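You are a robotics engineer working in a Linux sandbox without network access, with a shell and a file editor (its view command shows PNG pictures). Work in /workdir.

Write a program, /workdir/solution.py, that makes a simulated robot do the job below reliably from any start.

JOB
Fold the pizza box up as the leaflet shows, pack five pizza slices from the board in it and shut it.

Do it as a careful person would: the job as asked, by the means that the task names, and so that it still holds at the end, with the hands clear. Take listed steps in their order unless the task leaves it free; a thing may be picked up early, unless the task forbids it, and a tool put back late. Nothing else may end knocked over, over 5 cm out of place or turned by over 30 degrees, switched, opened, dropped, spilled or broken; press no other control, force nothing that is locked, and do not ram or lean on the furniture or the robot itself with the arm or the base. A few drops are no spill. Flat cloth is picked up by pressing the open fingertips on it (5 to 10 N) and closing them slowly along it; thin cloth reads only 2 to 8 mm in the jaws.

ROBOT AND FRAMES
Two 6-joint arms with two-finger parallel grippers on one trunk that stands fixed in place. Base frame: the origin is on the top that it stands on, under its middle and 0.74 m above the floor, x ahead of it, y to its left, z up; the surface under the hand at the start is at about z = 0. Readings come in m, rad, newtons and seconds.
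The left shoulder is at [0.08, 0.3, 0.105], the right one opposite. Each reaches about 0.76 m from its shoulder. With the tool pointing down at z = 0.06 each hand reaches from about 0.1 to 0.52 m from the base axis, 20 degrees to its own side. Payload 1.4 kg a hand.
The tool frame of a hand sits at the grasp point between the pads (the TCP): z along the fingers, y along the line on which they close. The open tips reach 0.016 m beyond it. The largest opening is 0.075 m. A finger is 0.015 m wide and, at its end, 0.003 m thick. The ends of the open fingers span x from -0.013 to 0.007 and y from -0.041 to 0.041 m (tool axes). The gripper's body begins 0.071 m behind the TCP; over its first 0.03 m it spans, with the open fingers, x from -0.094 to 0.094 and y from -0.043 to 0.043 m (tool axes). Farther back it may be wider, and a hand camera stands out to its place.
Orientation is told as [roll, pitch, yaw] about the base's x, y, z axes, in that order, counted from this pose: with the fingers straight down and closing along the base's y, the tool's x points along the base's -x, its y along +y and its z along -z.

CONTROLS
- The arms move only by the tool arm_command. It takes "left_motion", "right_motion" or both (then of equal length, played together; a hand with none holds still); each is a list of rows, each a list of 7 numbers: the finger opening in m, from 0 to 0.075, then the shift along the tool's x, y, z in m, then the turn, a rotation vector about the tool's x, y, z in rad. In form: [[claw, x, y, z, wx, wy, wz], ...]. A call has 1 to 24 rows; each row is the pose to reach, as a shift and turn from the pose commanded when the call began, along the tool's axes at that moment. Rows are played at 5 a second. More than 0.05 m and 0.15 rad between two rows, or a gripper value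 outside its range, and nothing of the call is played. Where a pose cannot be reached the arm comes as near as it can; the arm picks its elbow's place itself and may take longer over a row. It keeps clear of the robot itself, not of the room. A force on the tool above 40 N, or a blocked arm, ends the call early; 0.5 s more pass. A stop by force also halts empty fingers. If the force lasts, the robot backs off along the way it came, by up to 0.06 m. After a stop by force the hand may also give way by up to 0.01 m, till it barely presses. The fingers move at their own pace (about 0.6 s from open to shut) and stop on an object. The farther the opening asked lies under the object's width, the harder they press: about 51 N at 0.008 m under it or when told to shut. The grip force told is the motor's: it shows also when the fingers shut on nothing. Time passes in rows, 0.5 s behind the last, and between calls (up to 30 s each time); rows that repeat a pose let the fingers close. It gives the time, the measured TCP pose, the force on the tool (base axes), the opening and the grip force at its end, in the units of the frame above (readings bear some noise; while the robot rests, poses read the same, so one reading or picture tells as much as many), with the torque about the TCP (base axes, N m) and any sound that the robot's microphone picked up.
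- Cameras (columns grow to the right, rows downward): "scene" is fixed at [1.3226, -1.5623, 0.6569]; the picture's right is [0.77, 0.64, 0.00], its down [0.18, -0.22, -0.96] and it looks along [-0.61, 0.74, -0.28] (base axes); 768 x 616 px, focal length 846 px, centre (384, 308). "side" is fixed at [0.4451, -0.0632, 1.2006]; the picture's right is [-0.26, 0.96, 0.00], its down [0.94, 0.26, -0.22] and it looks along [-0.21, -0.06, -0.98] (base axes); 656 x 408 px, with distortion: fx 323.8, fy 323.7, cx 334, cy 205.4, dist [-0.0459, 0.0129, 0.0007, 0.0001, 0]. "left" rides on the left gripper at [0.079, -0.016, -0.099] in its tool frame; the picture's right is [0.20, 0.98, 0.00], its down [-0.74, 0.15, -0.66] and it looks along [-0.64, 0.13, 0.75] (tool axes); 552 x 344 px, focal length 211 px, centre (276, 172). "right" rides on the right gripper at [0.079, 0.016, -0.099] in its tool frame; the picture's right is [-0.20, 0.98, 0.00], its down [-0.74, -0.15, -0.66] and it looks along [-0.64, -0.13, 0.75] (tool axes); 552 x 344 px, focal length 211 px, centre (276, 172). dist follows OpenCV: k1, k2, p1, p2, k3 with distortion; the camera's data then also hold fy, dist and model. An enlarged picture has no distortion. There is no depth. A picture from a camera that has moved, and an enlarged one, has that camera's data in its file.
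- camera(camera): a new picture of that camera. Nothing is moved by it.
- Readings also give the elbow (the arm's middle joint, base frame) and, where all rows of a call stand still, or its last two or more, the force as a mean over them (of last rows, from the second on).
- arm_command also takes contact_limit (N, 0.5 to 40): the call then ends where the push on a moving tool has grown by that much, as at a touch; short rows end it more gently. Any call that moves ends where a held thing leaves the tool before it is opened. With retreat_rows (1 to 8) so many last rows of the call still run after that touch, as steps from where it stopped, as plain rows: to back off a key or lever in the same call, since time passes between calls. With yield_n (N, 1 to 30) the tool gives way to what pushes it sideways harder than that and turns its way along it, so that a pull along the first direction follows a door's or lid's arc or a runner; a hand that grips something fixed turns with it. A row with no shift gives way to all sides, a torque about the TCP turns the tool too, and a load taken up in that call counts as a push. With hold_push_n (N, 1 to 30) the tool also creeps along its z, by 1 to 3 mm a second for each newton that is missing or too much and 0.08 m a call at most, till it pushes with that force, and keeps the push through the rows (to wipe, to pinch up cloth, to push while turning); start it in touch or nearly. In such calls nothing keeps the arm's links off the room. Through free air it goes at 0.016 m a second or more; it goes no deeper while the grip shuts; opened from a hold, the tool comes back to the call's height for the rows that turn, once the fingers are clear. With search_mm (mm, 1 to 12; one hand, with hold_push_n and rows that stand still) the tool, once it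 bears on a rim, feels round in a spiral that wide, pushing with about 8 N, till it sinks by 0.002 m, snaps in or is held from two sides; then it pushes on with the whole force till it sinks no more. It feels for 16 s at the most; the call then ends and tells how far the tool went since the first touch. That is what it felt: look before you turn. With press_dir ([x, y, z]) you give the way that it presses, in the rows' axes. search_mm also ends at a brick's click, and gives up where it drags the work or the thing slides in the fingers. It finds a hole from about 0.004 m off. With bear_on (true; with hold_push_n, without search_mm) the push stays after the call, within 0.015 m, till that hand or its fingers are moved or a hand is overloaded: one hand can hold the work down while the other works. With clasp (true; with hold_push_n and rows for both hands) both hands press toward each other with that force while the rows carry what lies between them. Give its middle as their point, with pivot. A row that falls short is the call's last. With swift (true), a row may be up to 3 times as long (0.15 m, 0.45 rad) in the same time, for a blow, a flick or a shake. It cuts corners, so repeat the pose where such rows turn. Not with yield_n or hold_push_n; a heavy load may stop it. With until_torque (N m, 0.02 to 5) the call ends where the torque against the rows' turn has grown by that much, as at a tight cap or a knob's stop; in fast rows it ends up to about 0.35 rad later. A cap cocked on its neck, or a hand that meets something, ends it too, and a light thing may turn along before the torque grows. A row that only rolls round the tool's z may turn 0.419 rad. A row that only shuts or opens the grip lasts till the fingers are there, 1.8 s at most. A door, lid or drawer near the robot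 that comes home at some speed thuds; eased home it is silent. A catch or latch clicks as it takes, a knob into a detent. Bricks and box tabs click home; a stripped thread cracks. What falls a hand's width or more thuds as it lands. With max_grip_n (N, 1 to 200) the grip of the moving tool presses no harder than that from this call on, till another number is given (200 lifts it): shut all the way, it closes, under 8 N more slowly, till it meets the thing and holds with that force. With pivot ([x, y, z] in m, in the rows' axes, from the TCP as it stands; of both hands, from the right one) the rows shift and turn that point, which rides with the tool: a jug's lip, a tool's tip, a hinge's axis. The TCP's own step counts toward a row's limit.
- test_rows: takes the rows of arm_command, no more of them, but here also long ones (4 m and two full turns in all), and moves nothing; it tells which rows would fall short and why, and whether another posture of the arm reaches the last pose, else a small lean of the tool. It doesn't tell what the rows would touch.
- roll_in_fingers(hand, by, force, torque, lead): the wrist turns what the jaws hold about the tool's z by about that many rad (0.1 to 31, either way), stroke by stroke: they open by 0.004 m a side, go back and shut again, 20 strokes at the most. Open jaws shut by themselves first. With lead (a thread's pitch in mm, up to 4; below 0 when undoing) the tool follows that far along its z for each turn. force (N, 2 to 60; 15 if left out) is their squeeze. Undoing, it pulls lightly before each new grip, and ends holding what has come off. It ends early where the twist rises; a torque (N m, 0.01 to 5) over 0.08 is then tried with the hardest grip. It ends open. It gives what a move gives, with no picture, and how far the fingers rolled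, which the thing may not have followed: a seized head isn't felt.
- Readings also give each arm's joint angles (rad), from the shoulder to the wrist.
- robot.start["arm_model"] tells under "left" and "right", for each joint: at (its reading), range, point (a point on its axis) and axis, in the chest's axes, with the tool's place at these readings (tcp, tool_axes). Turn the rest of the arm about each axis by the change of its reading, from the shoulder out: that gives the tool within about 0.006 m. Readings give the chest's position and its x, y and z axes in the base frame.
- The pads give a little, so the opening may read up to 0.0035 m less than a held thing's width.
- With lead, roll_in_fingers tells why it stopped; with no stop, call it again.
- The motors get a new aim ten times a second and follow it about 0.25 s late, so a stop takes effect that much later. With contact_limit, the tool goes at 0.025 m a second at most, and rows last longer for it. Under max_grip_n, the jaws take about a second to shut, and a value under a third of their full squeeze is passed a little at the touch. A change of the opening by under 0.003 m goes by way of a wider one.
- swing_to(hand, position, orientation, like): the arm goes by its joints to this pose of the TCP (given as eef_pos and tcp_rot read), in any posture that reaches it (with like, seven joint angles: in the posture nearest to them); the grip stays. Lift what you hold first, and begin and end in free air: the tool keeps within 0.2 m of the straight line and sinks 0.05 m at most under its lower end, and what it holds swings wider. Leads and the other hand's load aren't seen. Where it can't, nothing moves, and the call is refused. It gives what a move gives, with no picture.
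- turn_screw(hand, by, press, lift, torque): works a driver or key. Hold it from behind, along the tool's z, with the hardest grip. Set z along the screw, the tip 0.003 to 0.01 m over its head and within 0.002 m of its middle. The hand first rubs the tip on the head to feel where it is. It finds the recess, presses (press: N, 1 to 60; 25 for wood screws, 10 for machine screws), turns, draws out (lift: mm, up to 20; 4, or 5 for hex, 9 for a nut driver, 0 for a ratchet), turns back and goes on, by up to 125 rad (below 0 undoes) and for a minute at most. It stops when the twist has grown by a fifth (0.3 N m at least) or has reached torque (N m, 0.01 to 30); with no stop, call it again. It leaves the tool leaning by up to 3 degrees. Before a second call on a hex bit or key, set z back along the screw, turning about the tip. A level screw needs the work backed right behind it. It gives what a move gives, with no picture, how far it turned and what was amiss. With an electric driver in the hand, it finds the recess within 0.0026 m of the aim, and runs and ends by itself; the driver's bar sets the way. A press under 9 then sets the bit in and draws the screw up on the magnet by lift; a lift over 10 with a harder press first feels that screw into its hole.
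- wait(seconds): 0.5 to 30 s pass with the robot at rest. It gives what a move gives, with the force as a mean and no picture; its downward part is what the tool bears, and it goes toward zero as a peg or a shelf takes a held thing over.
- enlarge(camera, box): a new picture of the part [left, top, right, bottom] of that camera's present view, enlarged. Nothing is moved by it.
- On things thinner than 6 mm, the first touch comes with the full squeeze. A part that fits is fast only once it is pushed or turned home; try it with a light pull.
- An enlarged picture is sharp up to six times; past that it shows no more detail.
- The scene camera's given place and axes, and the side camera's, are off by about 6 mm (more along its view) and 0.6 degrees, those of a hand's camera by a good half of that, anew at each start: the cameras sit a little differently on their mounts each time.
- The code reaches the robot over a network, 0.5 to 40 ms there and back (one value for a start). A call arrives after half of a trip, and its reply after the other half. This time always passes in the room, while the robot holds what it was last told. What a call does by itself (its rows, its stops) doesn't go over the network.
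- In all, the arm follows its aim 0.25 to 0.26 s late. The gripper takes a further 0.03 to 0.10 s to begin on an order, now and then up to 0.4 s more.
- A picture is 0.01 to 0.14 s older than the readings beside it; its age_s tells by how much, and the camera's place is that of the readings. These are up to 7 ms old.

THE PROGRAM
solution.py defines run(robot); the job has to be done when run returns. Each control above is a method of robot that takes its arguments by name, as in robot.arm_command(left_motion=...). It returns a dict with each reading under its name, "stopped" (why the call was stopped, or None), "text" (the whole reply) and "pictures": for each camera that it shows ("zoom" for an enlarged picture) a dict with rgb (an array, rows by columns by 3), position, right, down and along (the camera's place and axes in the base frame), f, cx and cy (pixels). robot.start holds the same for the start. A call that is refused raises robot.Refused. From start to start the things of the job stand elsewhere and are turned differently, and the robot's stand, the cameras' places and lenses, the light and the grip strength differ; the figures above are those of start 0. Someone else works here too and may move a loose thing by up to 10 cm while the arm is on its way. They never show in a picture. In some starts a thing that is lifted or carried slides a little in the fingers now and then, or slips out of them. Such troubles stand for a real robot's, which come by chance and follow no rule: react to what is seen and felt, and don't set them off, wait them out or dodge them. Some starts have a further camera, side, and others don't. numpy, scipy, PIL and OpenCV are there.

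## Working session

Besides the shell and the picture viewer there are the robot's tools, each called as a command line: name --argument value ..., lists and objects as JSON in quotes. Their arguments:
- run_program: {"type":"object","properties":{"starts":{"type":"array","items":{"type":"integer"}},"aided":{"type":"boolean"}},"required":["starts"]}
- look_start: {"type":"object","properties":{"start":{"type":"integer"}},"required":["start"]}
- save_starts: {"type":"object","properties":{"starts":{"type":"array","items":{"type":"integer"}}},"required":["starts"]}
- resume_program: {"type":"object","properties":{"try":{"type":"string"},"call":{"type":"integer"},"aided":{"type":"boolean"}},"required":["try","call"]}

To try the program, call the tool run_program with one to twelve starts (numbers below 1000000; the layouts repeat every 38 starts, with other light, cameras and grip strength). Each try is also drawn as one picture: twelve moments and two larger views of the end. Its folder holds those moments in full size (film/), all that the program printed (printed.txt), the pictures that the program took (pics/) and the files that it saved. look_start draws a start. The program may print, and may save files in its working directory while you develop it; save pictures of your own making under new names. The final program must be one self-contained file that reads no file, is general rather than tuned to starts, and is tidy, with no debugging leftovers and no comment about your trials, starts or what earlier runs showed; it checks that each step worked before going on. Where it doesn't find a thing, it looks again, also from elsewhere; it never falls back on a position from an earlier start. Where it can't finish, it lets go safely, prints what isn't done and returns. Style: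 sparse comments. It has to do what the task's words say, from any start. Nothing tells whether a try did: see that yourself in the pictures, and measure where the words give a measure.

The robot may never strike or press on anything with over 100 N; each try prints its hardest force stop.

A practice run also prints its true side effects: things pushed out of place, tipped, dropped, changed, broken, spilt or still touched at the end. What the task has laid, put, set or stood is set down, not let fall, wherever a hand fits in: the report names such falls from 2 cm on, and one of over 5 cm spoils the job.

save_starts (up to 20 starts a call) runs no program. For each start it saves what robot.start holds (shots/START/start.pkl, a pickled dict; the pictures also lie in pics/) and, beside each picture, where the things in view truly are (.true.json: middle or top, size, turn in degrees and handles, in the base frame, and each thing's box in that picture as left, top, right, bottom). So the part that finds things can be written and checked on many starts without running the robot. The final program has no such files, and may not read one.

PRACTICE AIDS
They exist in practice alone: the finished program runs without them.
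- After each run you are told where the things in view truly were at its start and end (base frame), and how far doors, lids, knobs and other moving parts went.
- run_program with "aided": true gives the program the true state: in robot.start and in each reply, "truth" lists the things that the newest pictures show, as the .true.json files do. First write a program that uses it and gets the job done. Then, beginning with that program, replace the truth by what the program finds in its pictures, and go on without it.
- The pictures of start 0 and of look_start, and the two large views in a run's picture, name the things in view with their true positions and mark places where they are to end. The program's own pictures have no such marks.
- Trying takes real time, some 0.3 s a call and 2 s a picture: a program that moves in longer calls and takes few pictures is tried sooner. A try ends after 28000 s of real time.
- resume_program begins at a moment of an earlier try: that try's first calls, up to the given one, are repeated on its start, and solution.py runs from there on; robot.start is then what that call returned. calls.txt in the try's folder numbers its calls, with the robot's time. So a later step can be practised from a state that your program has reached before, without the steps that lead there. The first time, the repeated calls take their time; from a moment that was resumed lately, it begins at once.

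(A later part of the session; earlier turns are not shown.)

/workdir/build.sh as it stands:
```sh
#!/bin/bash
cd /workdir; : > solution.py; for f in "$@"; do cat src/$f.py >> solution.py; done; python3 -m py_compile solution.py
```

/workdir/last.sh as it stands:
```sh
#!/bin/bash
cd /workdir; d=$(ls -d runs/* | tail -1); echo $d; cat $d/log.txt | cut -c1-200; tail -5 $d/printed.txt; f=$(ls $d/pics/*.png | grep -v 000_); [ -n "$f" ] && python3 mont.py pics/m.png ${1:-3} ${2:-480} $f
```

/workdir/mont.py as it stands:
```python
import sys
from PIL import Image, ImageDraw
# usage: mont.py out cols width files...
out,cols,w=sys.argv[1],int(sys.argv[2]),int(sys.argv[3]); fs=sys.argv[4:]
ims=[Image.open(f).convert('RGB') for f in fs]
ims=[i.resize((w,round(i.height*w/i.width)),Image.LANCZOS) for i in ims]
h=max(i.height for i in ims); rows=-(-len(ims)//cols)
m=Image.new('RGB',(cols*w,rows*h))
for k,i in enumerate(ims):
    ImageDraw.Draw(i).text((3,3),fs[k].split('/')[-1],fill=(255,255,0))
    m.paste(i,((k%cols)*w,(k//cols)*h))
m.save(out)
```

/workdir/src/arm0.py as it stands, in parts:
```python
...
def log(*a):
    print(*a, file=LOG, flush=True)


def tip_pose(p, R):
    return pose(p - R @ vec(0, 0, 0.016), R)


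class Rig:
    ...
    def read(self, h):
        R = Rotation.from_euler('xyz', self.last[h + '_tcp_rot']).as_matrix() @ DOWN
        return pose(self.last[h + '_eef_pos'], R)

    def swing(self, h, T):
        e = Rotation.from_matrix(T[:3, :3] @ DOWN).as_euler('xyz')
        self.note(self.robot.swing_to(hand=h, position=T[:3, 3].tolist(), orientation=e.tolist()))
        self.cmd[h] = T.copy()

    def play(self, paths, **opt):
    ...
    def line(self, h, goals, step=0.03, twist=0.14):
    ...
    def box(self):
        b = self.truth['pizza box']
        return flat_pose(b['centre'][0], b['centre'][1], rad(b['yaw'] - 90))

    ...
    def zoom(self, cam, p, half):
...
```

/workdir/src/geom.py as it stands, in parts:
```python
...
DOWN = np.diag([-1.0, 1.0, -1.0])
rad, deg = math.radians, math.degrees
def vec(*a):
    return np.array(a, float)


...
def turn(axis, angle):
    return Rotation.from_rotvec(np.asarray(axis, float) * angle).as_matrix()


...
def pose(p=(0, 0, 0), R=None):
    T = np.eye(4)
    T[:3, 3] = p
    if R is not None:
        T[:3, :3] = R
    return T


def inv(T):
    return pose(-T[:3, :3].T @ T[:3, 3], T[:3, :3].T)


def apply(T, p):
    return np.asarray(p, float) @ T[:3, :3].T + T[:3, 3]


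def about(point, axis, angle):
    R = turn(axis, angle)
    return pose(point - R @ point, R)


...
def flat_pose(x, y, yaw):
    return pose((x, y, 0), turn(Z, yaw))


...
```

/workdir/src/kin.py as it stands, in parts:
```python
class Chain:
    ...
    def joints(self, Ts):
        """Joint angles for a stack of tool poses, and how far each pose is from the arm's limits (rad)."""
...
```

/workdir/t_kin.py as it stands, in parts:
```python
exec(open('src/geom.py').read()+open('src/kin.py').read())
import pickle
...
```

```bash
cd /workdir; ./last.sh
```

```text
runs/005_start1
stopped: stopped in row 3 (left hand): the force on the tool changed by as much as was asked; the c
touch t=4.7 l tip=[-25.2  46.7  12.7] err=[0. 0. 0.] F=[-1.9, 2.1, 4.0] w=0.2 g=37.4 box=[0.298, -0.133, 0.002] 91.0 tilt0 
hold t=5.5 l tip=[-25.7  46.7  11.8] err=[-0.5 -0.1  4.1] F=[0.0, -0.4, 11.4] w=0.2 g=37.1 box=[0.298, -0.133, 0.002] 91.0 tilt0 
stopped: stopped in row 6 (right hand): the force on the tool changed by as much as was asked; the 
touch t=10.1 r tip=[  -1.  -186.9    3.8] err=[0. 0. 0.] F=[-2.6, 2.3, 0.2] w=0.0 g=36.5 box=[0.298, -0.133, 0.002] 91.0 tilt0 
in0.055 t=11.1 r tip=[  -1.1 -183.9    3.5] err=[-1.  -2.3 -0.2] F=[1.3, -3.9, 1.8] w=0.0 g=37.1 box=[0.298, -0.133, 0.002] 91.0 tilt0 
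in0.05 t=12.0 r tip=[  -1.1 -182.3    3.2] err=[-0.9 -5.6 -0.4] F=[1.1, -8.1, 7.1] w=0.0 g=36.7 box=[0.298, -0.133, 0.002] 91.0 tilt0 
in0.045 t=12.9 r tip=[  -0.8 -179.2    3.2] err=[-0.7 -7.4 -0.4] F=[1.3, -9.6, 8.8] w=0.0 g=37.4 box=[0.298, -0.133, 0.002] 91.0 tilt0 
in0.04 t=13.8 r tip=[  -0.8 -178.5    2.7] err=[ -0.6 -11.3  -0.7] F=[1.2, -12.7, 13.3] w=0.0 g=36.6 box=[0.298, -0.133, 0.002] 91.0 tilt0 
a5 t=14.8 r tip=[   0.8 -168.8    5.9] err=[ 0.7 -2.3 -1.3] F=[2.8, -1.0, -1.0] w=0.0 g=37.0 box=[0.298, -0.133, 0.002] 91.0 tilt0 
a10 t=15.7 r tip=[   1.2 -167.8    7.3] err=[ 1.1 -1.8 -3.3] F=[0.9, -1.0, -1.4] w=0.0 g=36.7 box=[0.298, -0.133, 0.002] 91.0 tilt0 
a15 t=16.7 r tip=[   0.5 -166.9   10.9] err=[ 0.5 -1.6 -3.2] F=[1.0, -0.8, -0.7] w=0.0 g=36.8 box=[0.298, -0.133, 0.002] 91.0 tilt0 
a20 t=17.6 r tip=[   0.2 -166.8   14.3] err=[ 0.2 -2.6 -3.1] F=[-0.1, -0.4, -1.5] w=0.0 g=36.9 box=[0.298, -0.133, 0.002] 91.0 tilt0 
a25 t=18.5 r tip=[   0.4 -166.3   18.2] err=[ 0.4 -3.4 -2.4] F=[0.7, -0.1, -2.4] w=0.0 g=36.8 box=[0.298, -0.133, 0.002] 91.0 tilt0 
a30 t=19.4 r tip=[   0.7 -164.    21. ] err=[ 0.6 -2.7 -2.7] F=[-0.2, -0.5, -2.5] w=0.0 g=37.0 box=[0.298, -0.133, 0.002] 91.0 tilt0 
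a30 t=21.1 r tip=[  -0.8 -160.1   21.3] err=[-0.7 -2.4 -0.4] F=[1.6, -1.5, 0.5] w=0.0 g=36.7 box=[0.298, -0.133, 0.002] 91.0 tilt0 
   back t=23.6 r tip=[  -0.5 -162.2   11. ] err=[-0.6 -0.2  1. ] F=[-0.2, 0.5, 0.3] w=0.0 g=36.7 box=[0.298, -0.133, 0.002] 91.0 tilt0 
a45 t=26.6 r tip=[   0.5 -154.4   26.4] err=[ 0.5 -2.3 -2.8] F=[-0.1, 0.1, -0.6] w=0.0 g=36.9 box=[0.298, -0.133, 0.002] 91.0 tilt0 
   back t=29.8 r tip=[  -0.  -162.    11.6] err=[-0.1  0.   1.5] F=[-0.5, 1.0, 1.4] w=0.0 g=36.9 box=[0.298, -0.133, 0.002] 91.0 tilt0 
a60 t=33.4 r tip=[   0.3 -146.9   33. ] err=[ 0.2 -2.2 -1.9] F=[0.7, -1.6, -0.4] w=0.0 g=37.3 box=[0.298, -0.133, 0.002] 91.0 tilt0 
   back t=37.1 r tip=[   0.5 -161.4   10.9] err=[0.4 0.5 0.8] F=[0.2, 0.8, 0.6] w=0.0 g=37.1 box=[0.298, -0.133, 0.002] 91.0 tilt0 
a75 t=41.4 r tip=[   0.1 -137.9   36.7] err=[ 0.1 -1.9 -1.8] F=[2.0, -1.8, -0.1] w=0.0 g=36.7 box=[0.298, -0.133, 0.002] 91.0 tilt0 
   back t=45.2 r tip=[   0.7 -159.    18.4] err=[0.5 1.3 2.3] F=[0.3, 1.0, 1.0] w=0.0 g=36.7 box=[0.298, -0.133, 0.002] 91.0 tilt0 
a90 t=49.7 r tip=[  -0.6 -129.4   38.9] err=[-0.6 -2.8 -0.8] F=[2.4, -1.7, 0.4] w=0.0 g=36.7 box=[0.298, -0.133, 0.002] 91.0 tilt0 
   back t=53.6 r tip=[  -0.2 -154.    26.3] err=[-0.4  1.9  1.8] F=[0.6, 0.9, 0.9] w=0.0 g=36.6 box=[0.298, -0.133, 0.002] 91.0 tilt0 
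a105 t=58.1 r tip=[  -0.7 -118.9   38.2] err=[-0.7 -1.7 -0.3] F=[2.0, -1.8, 1.2] w=0.0 g=36.6 box=[0.298, -0.133, 0.002] 91.0 tilt0 
   back t=61.9 r tip=[   1.7 -148.7   32.2] err=[1.4 0.9 0.8] F=[-2.4, 1.2, 0.1] w=0.0 g=36.6 box=[0.298, -0.133, 0.002] 91.0 tilt0 
a120 t=66.4 r tip=[  -1.2 -110.4   34.6] err=[-1.2 -1.8 -0.3] F=[2.1, -1.0, -0.4] w=0.0 g=36.4 box=[0.298, -0.133, 0.002] 91.0 tilt0 
   back t=70.3 r tip=[   0.9 -140.6   37.4] err=[0.7 1.1 1. ] F=[-2.7, 2.3, 0.7] w=0.0 g=37.2 box=[0.298, -0.133, 0.002] 91.0 tilt0 
wait t=80.8 r tip=[   1.3 -140.8   37.5] err=[1.1 0.9 1.1] F=[-1.5, 1.6, 0.5] w=0.0 g=36.9 box=[0.298, -0.133, 0.002] 91.0 tilt0 
wait t=111.3 r tip=[   1.2 -140.9   37.4] err=[1.  0.8 1. ] F=[-0.4, 0.0, 0.0] w=0.0 g=37.7 box=[0.298, -0.133, 0.002] 91.0 tilt0 
```

View /workdir/pics/m.png

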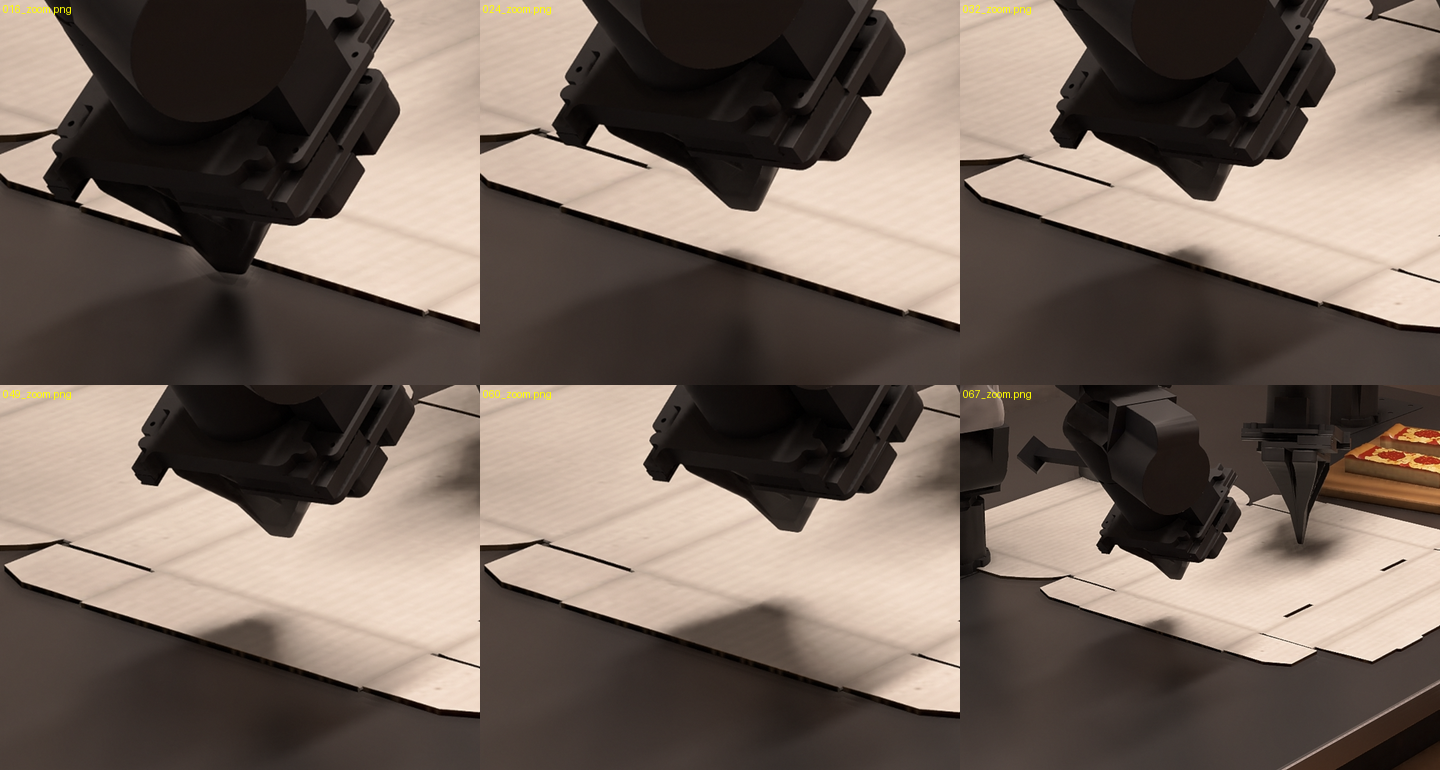

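```bash
cd /workdir && cat > src/e3.py <<'EOF'


def run(robot):
    import pickle
    g = Rig(robot)
    B = g.box()
    U, V = B[:3, 0], B[:3, 1]
    data = []
    def keep(r, tag):
        data.append(dict(tag=tag, pics=r['pictures'], state={k: v for k, v in g.last.items() if k not in ('pictures', 'text')}, cmd=dict(g.cmd)))
    for h, s in (('left', 1), ('right', -1)):
        g.swing(h, pose((0.12, s * 0.55, 0.15), turn(Z, s * 1.2) @ DOWN))
    for u in (-0.23, -0.07, 0.1):
        for v in (-0.09, 0.09):
            keep(g.zoom('side', apply(B, (u, v, 0)), 0.19), 'zoom')
    rng = np.random.default_rng(1)
    for h, s in (('right', -1), ('left', 1)):
        n = 0
        while n < 14:
            p = apply(B, (rng.uniform(-0.1, 0.15), rng.uniform(-0.17, 0.17), rng.uniform(0.04, 0.11)))
            d = p[:2] - g.kin[h].base
            az = rng.uniform(-3.14, 3.14)
            R = turn(vec(math.cos(az), math.sin(az), 0), rad(rng.uniform(0, 35))) @ turn(Z, math.atan2(d[1], d[0]) + rng.uniform(-1.8, 1.8)) @ DOWN
            T = tip_pose(p, R)
            cam = apply(T, (0.079, 0, -0.099)); look = R @ vec(-0.25, 0, 1)
            hit = apply(inv(B), cam - look * cam[2] / look[2])
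            if g.kin[h].joints([T])[1][0] < 0.1 or abs(hit[1]) > 0.14 or not -0.2 < hit[0] < 0.12 or np.hypot(*p[:2]) < 0.2: continue
            try:
                g.swing(h, T)
            except Exception as e:
                log('refused', e); continue
            g.play({h: [(T, (0.075, 0.0, 0.04)[n % 3])] * 3})
            keep(robot.camera(camera=h), h)
            n += 1
        g.swing(h, pose((0.12, s * 0.55, 0.15), turn(Z, s * 1.2) @ DOWN))
    pickle.dump(dict(start=robot.start, data=data), open('data.pkl', 'wb'))
EOF
./build.sh geom kin arm0 e3
```

```text
(no output)
```

run_program --starts '[1]' --aided true

```text
start 1: the program ran to its end; ended at 88 s after 94 calls; force stops 0; side effects: none; picture: runs/006_start1/film.png
truly, at the start (base frame, m): pizza box middle [0.298, -0.133, 0.002], turned 91.0 degrees; pizza slice middle [0.358, 0.288, 0.022], turned 102.0 degrees; pizza box inside top [0.297, -0.133, 0.003], turned 91.0 degrees; pizza slice middle [0.39, 0.138, 0.022], turned 103.0 degrees; pizza slice middle [0.227, 0.217, 0.022], turned 104.0 degrees; pizza slice middle [0.241, 0.136, 0.022], turned 97.0 degrees; pizza slice middle [0.377, 0.214, 0.022], turned 99.0 degrees; pizza box left front ear middle [0.405, -0.283, 0.002], turned to -0.0 degrees (shut 90.0, open 0.0); pizza box left side middle [0.3, -0.284, 0.002], turned to 0.0 degrees (shut 90.0, open 0.0); board middle [0.303, 0.199, 0.006], turned 101.0 degrees; pizza box front wall middle [0.402, -0.132, 0.002], turned to -0.0 degrees (shut 90.0, open 0.0); pizza box wall top middle [0.43, -0.132, 0.002], turned to -0.0 degrees (shut 90.0, open 0.0); pizza box inner wall middle [0.457, -0.132, 0.002], turned to -0.0 degrees (shut 90.0, open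 0.0); pizza box left back ear middle [0.197, -0.285, 0.002], turned to 0.0 degrees (shut 90.0, open 0.0); pizza box back wall middle [0.195, -0.134, 0.002], turned to -0.0 degrees (shut 90.0, open 0.0); pizza box right front ear middle [0.402, 0.019, 0.002], turned to -0.0 degrees (shut 90.0, open 0.0)
truly, at the end (base frame, m): pizza box middle [0.298, -0.133, 0.002], turned 91.0 degrees; pizza slice middle [0.358, 0.288, 0.022], turned 102.0 degrees; pizza box inside top [0.297, -0.133, 0.003], turned 91.0 degrees; pizza slice middle [0.39, 0.138, 0.022], turned 103.0 degrees; pizza slice middle [0.227, 0.217, 0.022], turned 104.0 degrees; pizza slice middle [0.241, 0.136, 0.022], turned 97.0 degrees; pizza slice middle [0.377, 0.214, 0.022], turned 99.0 degrees; leaflet middle [-0.134, -0.408, 0.133], turned 97.0 degrees; pizza box left lid wing middle [0.094, -0.276, 0.002], turned to 0.0 degrees (shut 90.0, open 0.0); pizza box left back ear middle [0.197, -0.285, 0.002], turned to 0.0 degrees (shut 90.0, open 0.0); pizza box left side middle [0.3, -0.284, 0.002], turned to 0.0 degrees (shut 90.0, open 0.0); board middle [0.303, 0.199, 0.006], turned 101.0 degrees; pizza box left front ear middle [0.405, -0.283, 0.002], turned to -0.0 degrees (shut 90.0, open 0.0)
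truly, parts that move: pizza box left front ear turns from 90 (shut) to 0 (open) degrees: -0 at the start, -0 to -0 on the way, -0 at the end; pizza box left side turns from 90 (shut) to 0 (open) degrees: 0 at the start, 0 to 0 on the way, 0 at the end; pizza box front wall turns from 90 (shut) to 0 (open) degrees: -0 at the start, -0 to -0 on the way, -0 at the end; pizza box wall top turns from 90 (shut) to 0 (open) degrees: -0 at the start, -0 to -0 on the way, -0 at the end; pizza box inner wall turns from 90 (shut) to 0 (open) degrees: -0 at the start, -0 to -0 on the way, -0 at the end; pizza box left back ear turns from 90 (shut) to 0 (open) degrees: 0 at the start, 0 to 0 on the way, 0 at the end; pizza box back wall turns from 90 (shut) to 0 (open) degrees: -0 at the start, -0 to -0 on the way, -0 at the end; pizza box right front ear turns from 90 (shut) to 0 (open) degrees: -0 at the start, -0 to -0 on the way, -0 at the end
```

```bash
cd /workdir; ./last.sh 6 300
```

```text
runs/006_start1
```

View /workdir/pics/m.png

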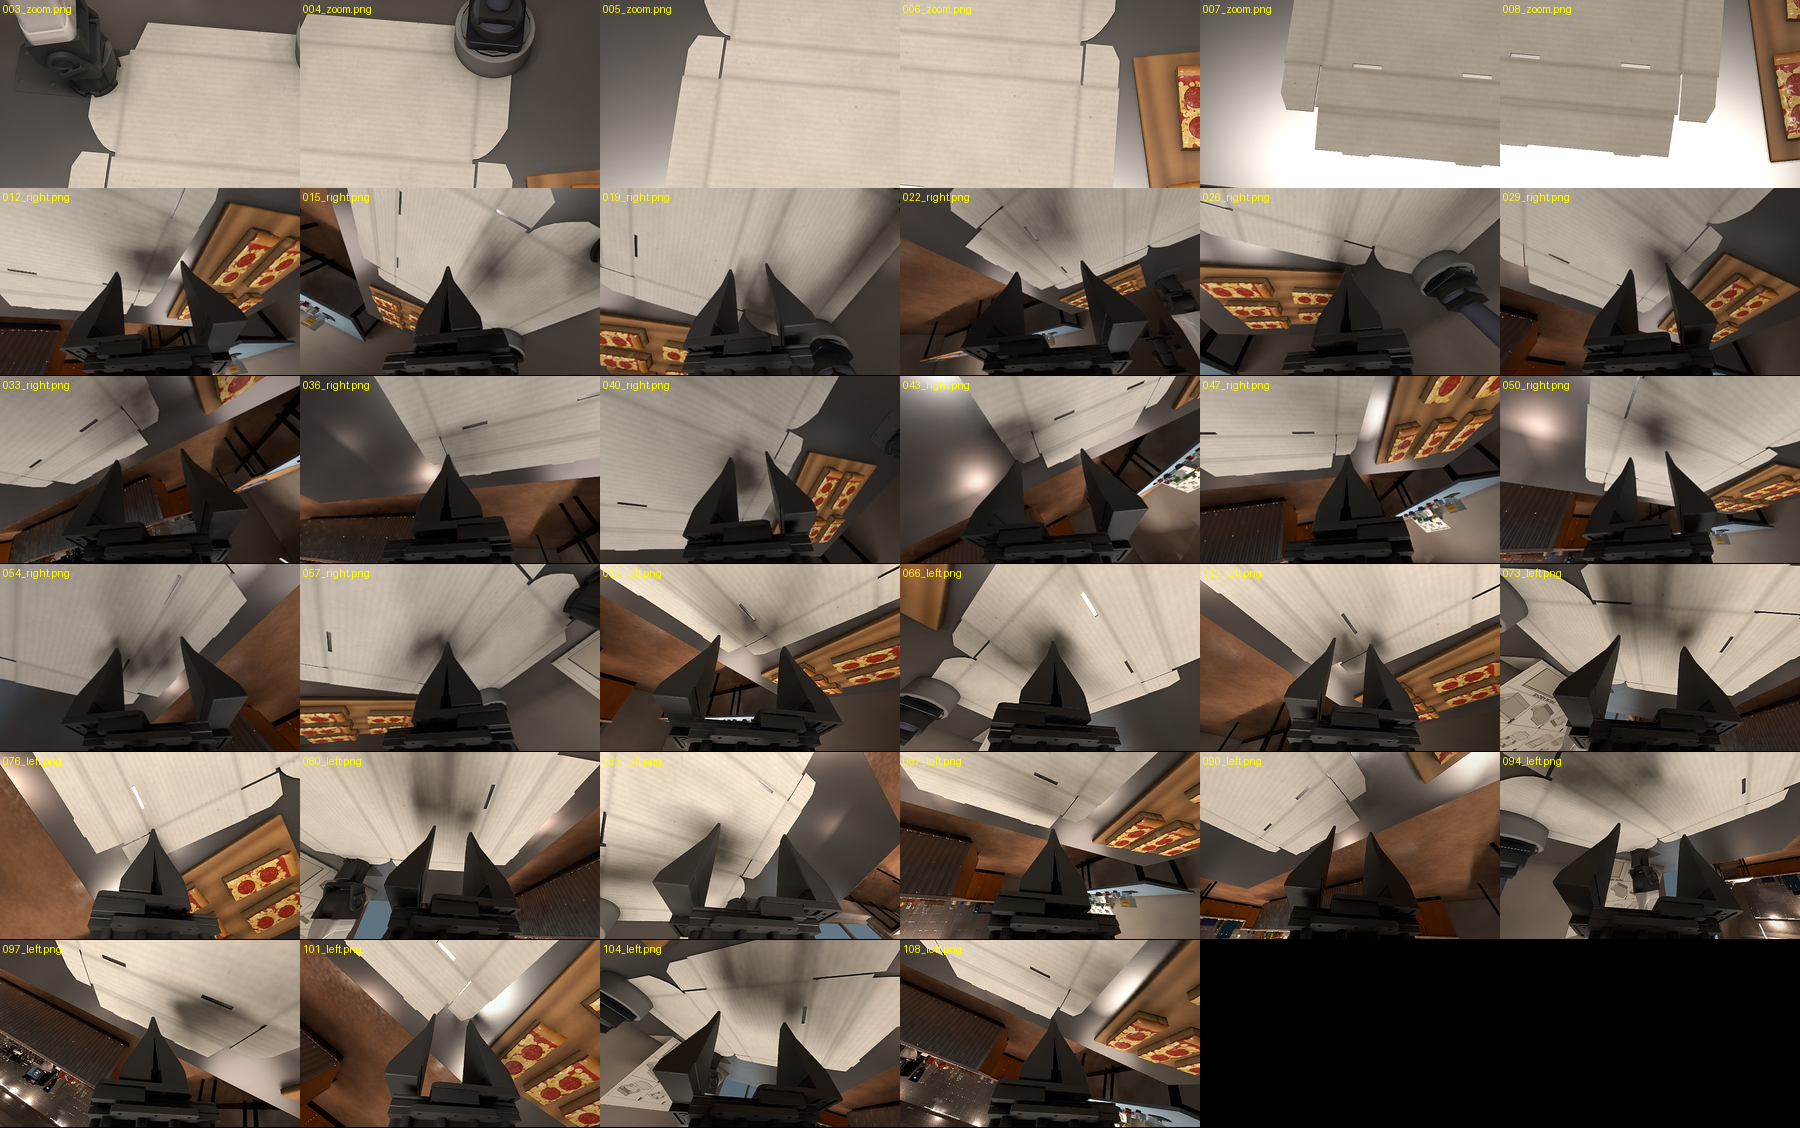

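```bash
cd /workdir && cat > t_rect.py <<'EOF'
exec(open('src/geom.py').read())
import pickle
D=pickle.load(open('runs/006_start1/data.pkl','rb'))
B=flat_pose(0.298,-0.133,rad(0.8))
S=2500
us=np.arange(-0.34,0.21,1/S); vs=np.arange(-0.2,0.2,1/S)
UU,VV=np.meshgrid(us,vs)
P=apply(B,np.stack([UU,VV,0*UU+0.003],-1))
out=np.zeros(UU.shape+(3,),np.float32); best=np.full(UU.shape,1e9)
for d in D['data'][:6]:
    c=d['pics']['zoom']
    q=P-c['position']; z=q@c['along']
    x=c['cx']+c['f']*(q@c['right'])/z; y=c['cy']+c['f']*(q@c['down'])/z
    im=cv2.remap(c['rgb'],x.astype(np.float32),y.astype(np.float32),cv2.INTER_CUBIC)
    H,W=c['rgb'].shape[:2]
    r=np.maximum(abs(x-W/2)/W,abs(y-H/2)/H)
    m=(r<best)&(r<0.5); out[m]=im[m]; best[m]=r[m]
    print({k:v for k,v in c.items() if k!='rgb'})
out=out.astype(np.uint8)
np.save('pics/rect.npy',out)
for u in np.arange(-0.32,0.21,0.02):
    x=int(round((u+0.34)*S)); cv2.line(out,(x,0),(x,12),(255,255,0)); cv2.putText(out,str(round(u*1000)),(x-12,24),0,0.35,(255,255,0))
for v in np.arange(-0.18,0.2,0.02):
    y=int(round((v+0.2)*S)); cv2.line(out,(0,y),(12,y),(255,255,0)); cv2.putText(out,str(round(v*1000)),(14,y+4),0,0.35,(255,255,0))
cv2.imwrite('pics/m.png',out[...,::-1])
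EOF
python3 t_rect.py | head -2
```

```text
{'position': array([ 0.5997, -0.0237,  1.1135]), 'right': array([-0.0945,  0.9955,  0.    ]), 'down': array([ 0.9524,  0.0904, -0.2911]), 'along': array([-0.2898, -0.0275, -0.9567]), 'f': 2098.2, 'cx': 592.1, 'cy': 550.3, 'age_s': 0.044}
{'position': array([ 0.5997, -0.0237,  1.1135]), 'right': array([-0.0945,  0.9955,  0.    ]), 'down': array([ 0.9524,  0.0904, -0.2911]), 'along': array([-0.2898, -0.0275, -0.9567]), 'f': 2087.5, 'cx': 283.8, 'cy': 528.3, 'age_s': 0.04}
```

View /workdir/pics/m.png

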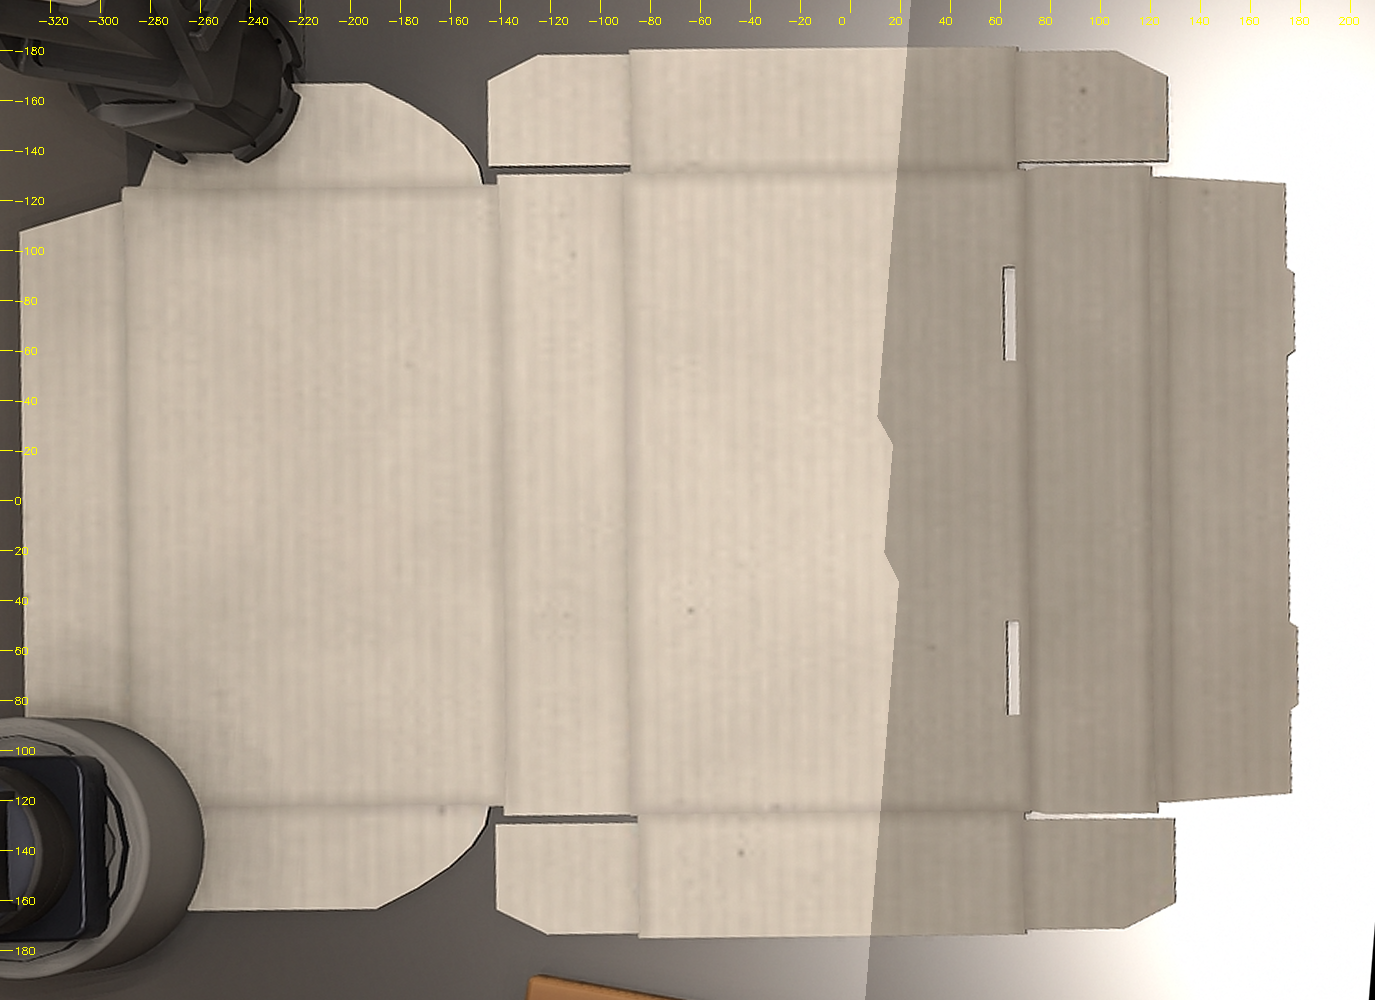

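```bash
cd /workdir && cat > src/card.py <<'EOF'


# The blank in its own frame, in mm: x runs from the lid to the front wall, y across, z up.
THICK = 0.003


def _mirror(half):
    return half + [(x, -y) for x, y in reversed(half)]


def _panels():
    rows = [
        ('base', None, (0, 0), Z, _mirror([(-79, 126.5), (79, 126.5)])),
        ('front', 'base', (79, 0), -Y, _mirror([(79, 127.9), (128.1, 127.9)])),
        ('rim', 'front', (128.1, 0), -Y, _mirror([(128.1, 123.7), (134.8, 123.7)])),
        ('inner', 'rim', (134.8, 0), -Y, _mirror([(134.8, 123.7), (181.8, 120.5), (181.8, 87.3), (184.9, 85.3),
                                                  (184.9, 54.7), (181.8, 52.7)])),
        ('back', 'base', (-79, 0), Y, _mirror([(-128.2, 126.7), (-79, 126.7)])),
        ('lid', 'back', (-128.2, 0), Y, _mirror([(-276.2, 122.5), (-128.2, 122.5)])),
        ('flap', 'lid', (-276.2, 0), Y, _mirror([(-317.5, 104.5), (-276.2, 116.5)])),
    ]
    for s, t in ((1, '+'), (-1, '-')):
        for name, parent, (x, y), axis, outline in [
            ('side', 'base', (0, 126.5), s * X, [(-76.4, 126.5), (-76.4, 175.7), (76.4, 175.7), (76.4, 126.5)]),
            ('ear', 'side' + t, (75.8, 0), -Y, [(75.8, 130.6), (75.8, 173.9), (115.4, 173.9), (135.5, 163.9), (135.5, 130.6)]),
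            ('heel', 'side' + t, (-75.8, 0), Y, [(-132.2, 130.6), (-132.2, 163.9), (-112.4, 173.9), (-75.8, 173.9), (-75.8, 130.6)]),
            ('wing', 'lid', (0, 122.2), s * X, [(-269.5, 122.2), (-260, 163.3), (-180, 163.3), (-162.3, 154.6), (-145.8, 141.7),
                                                (-136, 130.5), (-134.3, 122.2)]),
        ]:
            rows.append((name + t, parent, (x, s * y), axis, [(a, s * b) for a, b in outline][::s]))
    return {name: dict(parent=parent, point=vec(x / 1000, y / 1000, THICK / 2), axis=axis, outline=np.array(outline) / 1000)
            for name, parent, (x, y), axis, outline in rows}


PANELS = _panels()
NAMES = list(PANELS)
FOLDS = NAMES[1:]
SLOTS = [np.array([(70, 51.8 * s), (74.8, 51.8 * s), (74.8, 88.6 * s), (70, 88.6 * s)])[::s] / 1000 for s in (1, -1)]


def panel_frames(folds):
    """Where each panel's flat coordinates lie in the box frame, for these fold angles (rad)."""
    out = {'base': np.eye(4)}
    for name in FOLDS:
        p = PANELS[name]
        out[name] = out[p['parent']] @ about(p['point'], p['axis'], folds.get(name, 0.0))
    return out


def inside(outline, xy):
    a, b = outline, np.roll(outline, -1, 0)
    x, y = xy[:, :1], xy[:, 1:2]
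    rise = np.where(b[:, 1] == a[:, 1], 1e-12, b[:, 1] - a[:, 1])
    cross = ((a[:, 1] > y) != (b[:, 1] > y)) & (x < a[:, 0] + (y - a[:, 1]) * (b[:, 0] - a[:, 0]) / rise)
    return cross.sum(1) % 2 == 1


def _edge_marks(step=0.005):
    """Points along all cuts and creases: panel, place, outward normal, and the fold that a crease belongs to."""
    marks = []
    for i, (name, p) in enumerate(PANELS.items()):
        others = [n for n in FOLDS if n == name or PANELS[n]['parent'] == name]
        for outline in [p['outline']] + (SLOTS if name == 'base' else []):
            for a, b in zip(outline, np.roll(outline, -1, 0)):
                length = np.linalg.norm(b - a)
                normal = vec(a[1] - b[1], b[0] - a[0]) / length
                n = round(length / step)
                for k in range(n):
                    m = a + (b - a) * (k + 0.5) / n
                    fold = -1
                    for o in others:
                        q = PANELS[o]
                        near = abs(np.cross(q['axis'], vec(*m, 0) - q['point'])[2]) < 0.001
                        partner = PANELS[q['parent'] if o == name else o]['outline']
                        if near and inside(partner, (m + 0.0015 * normal)[None])[0]:
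                            fold = FOLDS.index(o)
                    marks.append((i, *m, *normal, fold))
    marks = np.array(marks)
    return marks[:, 0].astype(int), marks[:, 1:3], marks[:, 3:5], marks[:, 5].astype(int)


MARK_PANEL, MARK_XY, MARK_NORMAL, MARK_FOLD = _edge_marks()
EOF
cat > t_fit0.py <<'EOF'
exec(''.join(open(f'src/{n}.py').read() for n in ('geom','kin','card')))
import pickle,sys
np.set_printoptions(precision=1,suppress=True,linewidth=200)
D=pickle.load(open(sys.argv[1]+'/data.pkl','rb'))
B=flat_pose(*eval(sys.argv[2]))
def cam_pose(c):
    u,_,vt=np.linalg.svd(np.column_stack([c['right'],c['down'],c['along']])); return pose(c['position'],u@vt)
def proj(c,T,P):
    q=apply(inv(T),P); return q[:,:2]/np.maximum(q[:,2:],1e-3)*c['f']+[c['cx']-.5,c['cy']-.5],q[:,2]
def read(st,h): return pose(st[h+'_eef_pos'],Rotation.from_euler('xyz',st[h+'_tcp_rot']).as_matrix()@DOWN)
def dT(x): return pose(x[:3],turn(x[3:],1))
P=apply(B,np.c_[MARK_XY,np.full(len(MARK_XY),0.003)]); Tn=np.c_[-MARK_NORMAL[:,1],MARK_NORMAL[:,0],0*MARK_FOLD]@B[:3,:3].T
crease=MARK_FOLD>=0
rng=np.random.default_rng(0)
res=[]
for k,d in enumerate(D['data']):
    h=d['tag']
    if h=='zoom': continue
    c=d['pics'][h]; tool=read(d['state'],h); M=inv(tool)@cam_pose(c)
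    g=np.log(c['rgb'].astype(np.float32).mean(2)+12); H,W=g.shape
    w=d['state'][h+'_width']
    mask=np.zeros((H,W),np.uint8)
    for s in (1,-1):
        pts=np.array([(x,s*(w/2+y),z) for x,y,z in [(0.008,-.002,0.019),(0.008,0.005,0.019),(-0.008,-.002,0.019),(-0.008,0.005,0.019),(0.008,-.002,-0.05),(0.008,0.026,-0.04),(-0.09,-.002,-0.045),(-0.09,0.026,-0.04),(0.008,-0.05,-0.066),(0.008,0.026,-0.066)][:8]])
        cv2.fillConvexPoly(mask,cv2.convexHull(proj(c,M,pts)[0].astype(np.int32)),1)
    mask[262:]=1
    mask=cv2.dilate(mask,np.ones((9,9),np.uint8))
    x=np.zeros(6); sig=np.array([.01]*3+[.06]*3)
    for it,R in enumerate((50,20,8,4)):
        f=lambda x:proj(c,tool@dT(x)@M,P)
        uv,z=f(x); t=proj(c,tool@dT(x)@M,P+Tn*1e-4)[0]-uv; L=np.linalg.norm(t,axis=1); t/=L[:,None]+1e-12
        n=np.c_[t[:,1],-t[:,0]]; o=proj(c,tool@dT(x)@M,P+np.cross(Tn,Z)*1e-4)[0]-uv; n*=np.sign((o*n).sum(1))[:,None]
        wd=np.abs((o*n).sum(1))*10
        ok=(z>0.02)&(uv[:,0]>-R)&(uv[:,0]<W+R)&(uv[:,1]>-R)&(uv[:,1]<H)
        J=np.stack([((f(x+e*1e-5)[0]-uv)*n).sum(1)/1e-5 for e in np.eye(6)],1)[ok]
        ds=np.arange(-R-12,R+12.1,0.5)
        def samp(im,off): 
            q=uv[ok][:,None]+n[ok][:,None]*ds[None,:,None]+t[ok][:,None]*off
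            return cv2.remap(im,q[...,0].astype(np.float32),q[...,1].astype(np.float32),cv2.INTER_LINEAR,borderValue=np.nan)
        pr=np.mean([samp(g,o) for o in (-3,-1.5,0,1.5,3)],0); bad=np.isnan(pr)|(samp(mask.astype(np.float32),0)>0)
        pr=np.nan_to_num(pr,nan=4)
        gr=ndimage.gaussian_filter1d(pr,1.5,order=1)*2
        E=np.maximum(np.tanh(-gr/0.12),0.5*np.tanh(gr/0.12))**2*1.0
        E=E*((np.abs(gr)>=np.roll(np.abs(gr),1,1))&(np.abs(gr)>np.roll(np.abs(gr),-1,1)))
        for i in np.nonzero(crease[ok])[0]:
            s=np.clip(wd[ok][i]*2*2,2,8); r=ndimage.gaussian_filter1d(pr[i],s,order=2)*s*s
            e=np.tanh(np.maximum(r,0)/0.02)**2*(r<0.07)*(np.abs(ndimage.gaussian_filter1d(pr[i],s,order=1)*s)<0.04)
            E[i]=0.4*e*((r>=np.roll(r,1))&(r>np.roll(r,-1)))
        E[ndimage.maximum_filter1d(bad,9)]=0
        wt=np.minimum(1,L[ok]*50/5)
        K=200 if it==0 else 30
        dx=rng.normal(size=(K,6))*sig*(0.7 if it==0 else R/300); dx[0]=0
        for s in ([12,8,5,3,2] if it==0 else [5,3,2,1.2] if it<3 else [1.5,1,0.8]):
            ker=np.exp(-0.5*(np.arange(-6*s,6*s+1)*0.5/s)**2)
            A=ndimage.correlate1d(E,ker,mode='constant'); Bq=ndimage.correlate1d(E*ds,ker,mode='constant')
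            for _ in range(4):
                idx=np.clip(np.round((dx@J.T-ds[0])*2).astype(int),0,len(ds)-1); ii=np.arange(len(J))
                a=A[ii,idx]; m=Bq[ii,idx]/(a+1e-9); ww=wt*a/(a+0.15)/s**2*0.3
                Hs=np.einsum('kn,ni,nj->kij',ww,J,J)+np.diag(1/sig**2)
                dx=np.linalg.solve(Hs,((ww*m)@J-x/sig**2)[...,None])[...,0]
        sc=(wt*np.minimum(a,1)).sum(1)*0.5-0.5*(((x+dx)/sig)**2).sum(1); b=sc.argmax(); x=x+dx[b]
    C=np.linalg.inv(Hs[b])
    print(k,h,'dp',tool[:3,:3]@x[:3]*1000,'dr',np.degrees(tool[:3,:3]@x[3:]),'sd',np.sqrt(np.diag(C))*[1e3,1e3,1e3,57,57,57],round(sc[b]),round((wt*np.minimum(a[b],1)).sum()/wt.sum(),2))
    im=c['rgb'].copy(); uv,z=proj(c,tool@dT(x)@M,P); im[mask>0]+=20
    for p in uv[z>0.02]: cv2.circle(im,(int(round(p[0]*4)),int(round(p[1]*4))),5,(0,0,255),-1,shift=2) if np.abs(p).max()<2000 else 0
    cv2.imwrite(f'pics/f{k:02d}.png',im[...,::-1])
    res.append(dict(h=h,tool=tool,x=x,H=Hs[b],M=M,q=np.array(d['state'][h+'_joint angles'])[[0,1,3,4,5,6]],cmd=d['cmd'][h],k=k))
pickle.dump(res,open(sys.argv[1]+'/res.pkl','wb'))
EOF
time python3 t_fit0.py runs/006_start1 "(0.298,-0.1333,rad(0.8))"; python3 mont.py pics/m.png 4 400 pics/f0[6-9].png pics/f1[0-3].png pics/f2[0-7].png
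```

```text
6 right dp [-8.5 10.4 -1.9] dr [ 3.6 -1.   1.7] sd [0.3 0.4 0.6 0.2 0.2 0.1] 63 0.23
7 right dp [-10.   11.2  -0.3] dr [ 3.4 -1.5  2.1] sd [0.3 0.2 0.2 0.1 0.1 0.1] 95 0.24
8 right dp [-16.3   9.9 -11.8] dr [3.8 1.1 0.6] sd [0.3 0.3 0.2 0.1 0.1 0.1] 82 0.25
9 right dp [-1.7  5.9  0.8] dr [ 2.5 -4.1  1.3] sd [0.3 0.4 0.3 0.1 0.1 0.1] 93 0.31
10 right dp [-14.2  13.9  -6.5] dr [ 3.7 -0.2  1.1] sd [0.6 0.3 0.3 0.1 0.3 0.1] 66 0.33
11 right dp [-9.2 12.8 -6.2] dr [ 3.8 -0.7  1.1] sd [0.4 0.4 0.3 0.1 0.2 0.1] 96 0.28
12 right dp [-7.3  9.3  1.6] dr [ 2.9 -1.   2.1] sd [0.4 0.3 0.9 0.2 0.3 0.1] 76 0.34
13 right dp [-0.7  4.9 -2.4] dr [ 2.9 -2.9  1.2] sd [0.5 0.5 0.7 0.3 0.3 0.2] 61 0.27
14 right dp [-6.6 11.3 -7. ] dr [ 4.4 -2.3  0.7] sd [0.6 0.5 0.5 0.2 0.2 0.1] 54 0.16
15 right dp [-0.2  0.6  4.3] dr [ 1.1 -4.5  1.6] sd [0.5 0.5 0.8 0.2 0.2 0.2] 79 0.33
16 right dp [-7.3  9.8  1.7] dr [ 3.3 -1.3  2.2] sd [0.7 0.4 1.3 0.3 0.3 0.1] 66 0.3
17 right dp [-3.   8.6 -0.6] dr [ 3.  -2.7  1.8] sd [0.2 0.3 0.4 0.1 0.1 0.1] 85 0.25
18 right dp [-2.   4.9  2. ] dr [ 3.  -3.1  1.5] sd [0.3 0.4 0.2 0.1 0.2 0.1] 61 0.21
19 right dp [-8.3 11.  -5.9] dr [ 4.6 -1.5  0.5] sd [0.2 0.3 0.2 0.1 0.1 0.1] 88 0.27
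20 left dp [ 5.5  7.5 -3.9] dr [ 2.9  0.7 -0.1] sd [0.4 0.4 0.3 0.2 0.2 0.1] 75 0.35
21 left dp [ 2.9 10.7 -4.4] dr [ 3.2 -0.7  0. ] sd [0.2 0.2 0.2 0.1 0.1 0.1] 107 0.24
22 left dp [ 7.4  9.1 -5. ] dr [2.7 0.9 0.1] sd [0.4 0.4 0.3 0.1 0.2 0.1] 64 0.28
23 left dp [ 2.   8.8 -4.4] dr [ 3.5 -0.5  0.2] sd [0.1 0.2 0.2 0.1 0.1 0. ] 125 0.28
24 left dp [ 5.1  6.9 -6.2] dr [ 2.3  1.4 -0. ] sd [0.6 0.3 0.2 0.1 0.3 0.1] 73 0.29
25 left dp [ 1.5  6.8 -5.1] dr [ 3.4 -0.2  0.2] sd [0.3 0.2 0.2 0.1 0.1 0.1] 80 0.24
26 left dp [ 3.   8.7 -9.6] dr [ 3.4 -1.   0. ] sd [0.4 0.6 0.3 0.2 0.2 0.1] 85 0.23
27 left dp [ 6.7  7.2 -4.5] dr [3.2 1.  0.4] sd [0.4 0.8 0.8 0.3 0.2 0.1] 71 0.34
28 left dp [ 0.4  4.5 -1.8] dr [3.1 0.6 0.3] sd [0.5 0.4 1.  0.2 0.3 0.1] 81 0.38
29 left dp [ 0.6 10.7 -9.1] dr [ 3.4 -0.7  0.4] sd [0.2 0.4 0.2 0.1 0.1 0.1] 104 0.33
30 left dp [ 5.5  6.6 -7.5] dr [3.3 0.9 0.3] sd [0.2 0.5 0.2 0.2 0.2 0.1] 85 0.33
31 left dp [ 5.5  5.6 -5. ] dr [2.5 2.3 0.2] sd [1.3 0.8 0.7 0.4 0.7 0.3] 46 0.28
32 left dp [ 0.4  6.8 -2.2] dr [ 2.9 -0.3 -0.1] sd [0.1 0.2 0.2 0.1 0.1 0.1] 121 0.29
33 left dp [ 3.3  5.5 -6.1] dr [3.1 1.  0.1] sd [0.6 0.8 0.9 0.2 0.3 0.2] 84 0.37
real	0m57.600s
user	1m21.338s
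sys	0m0.838s
```

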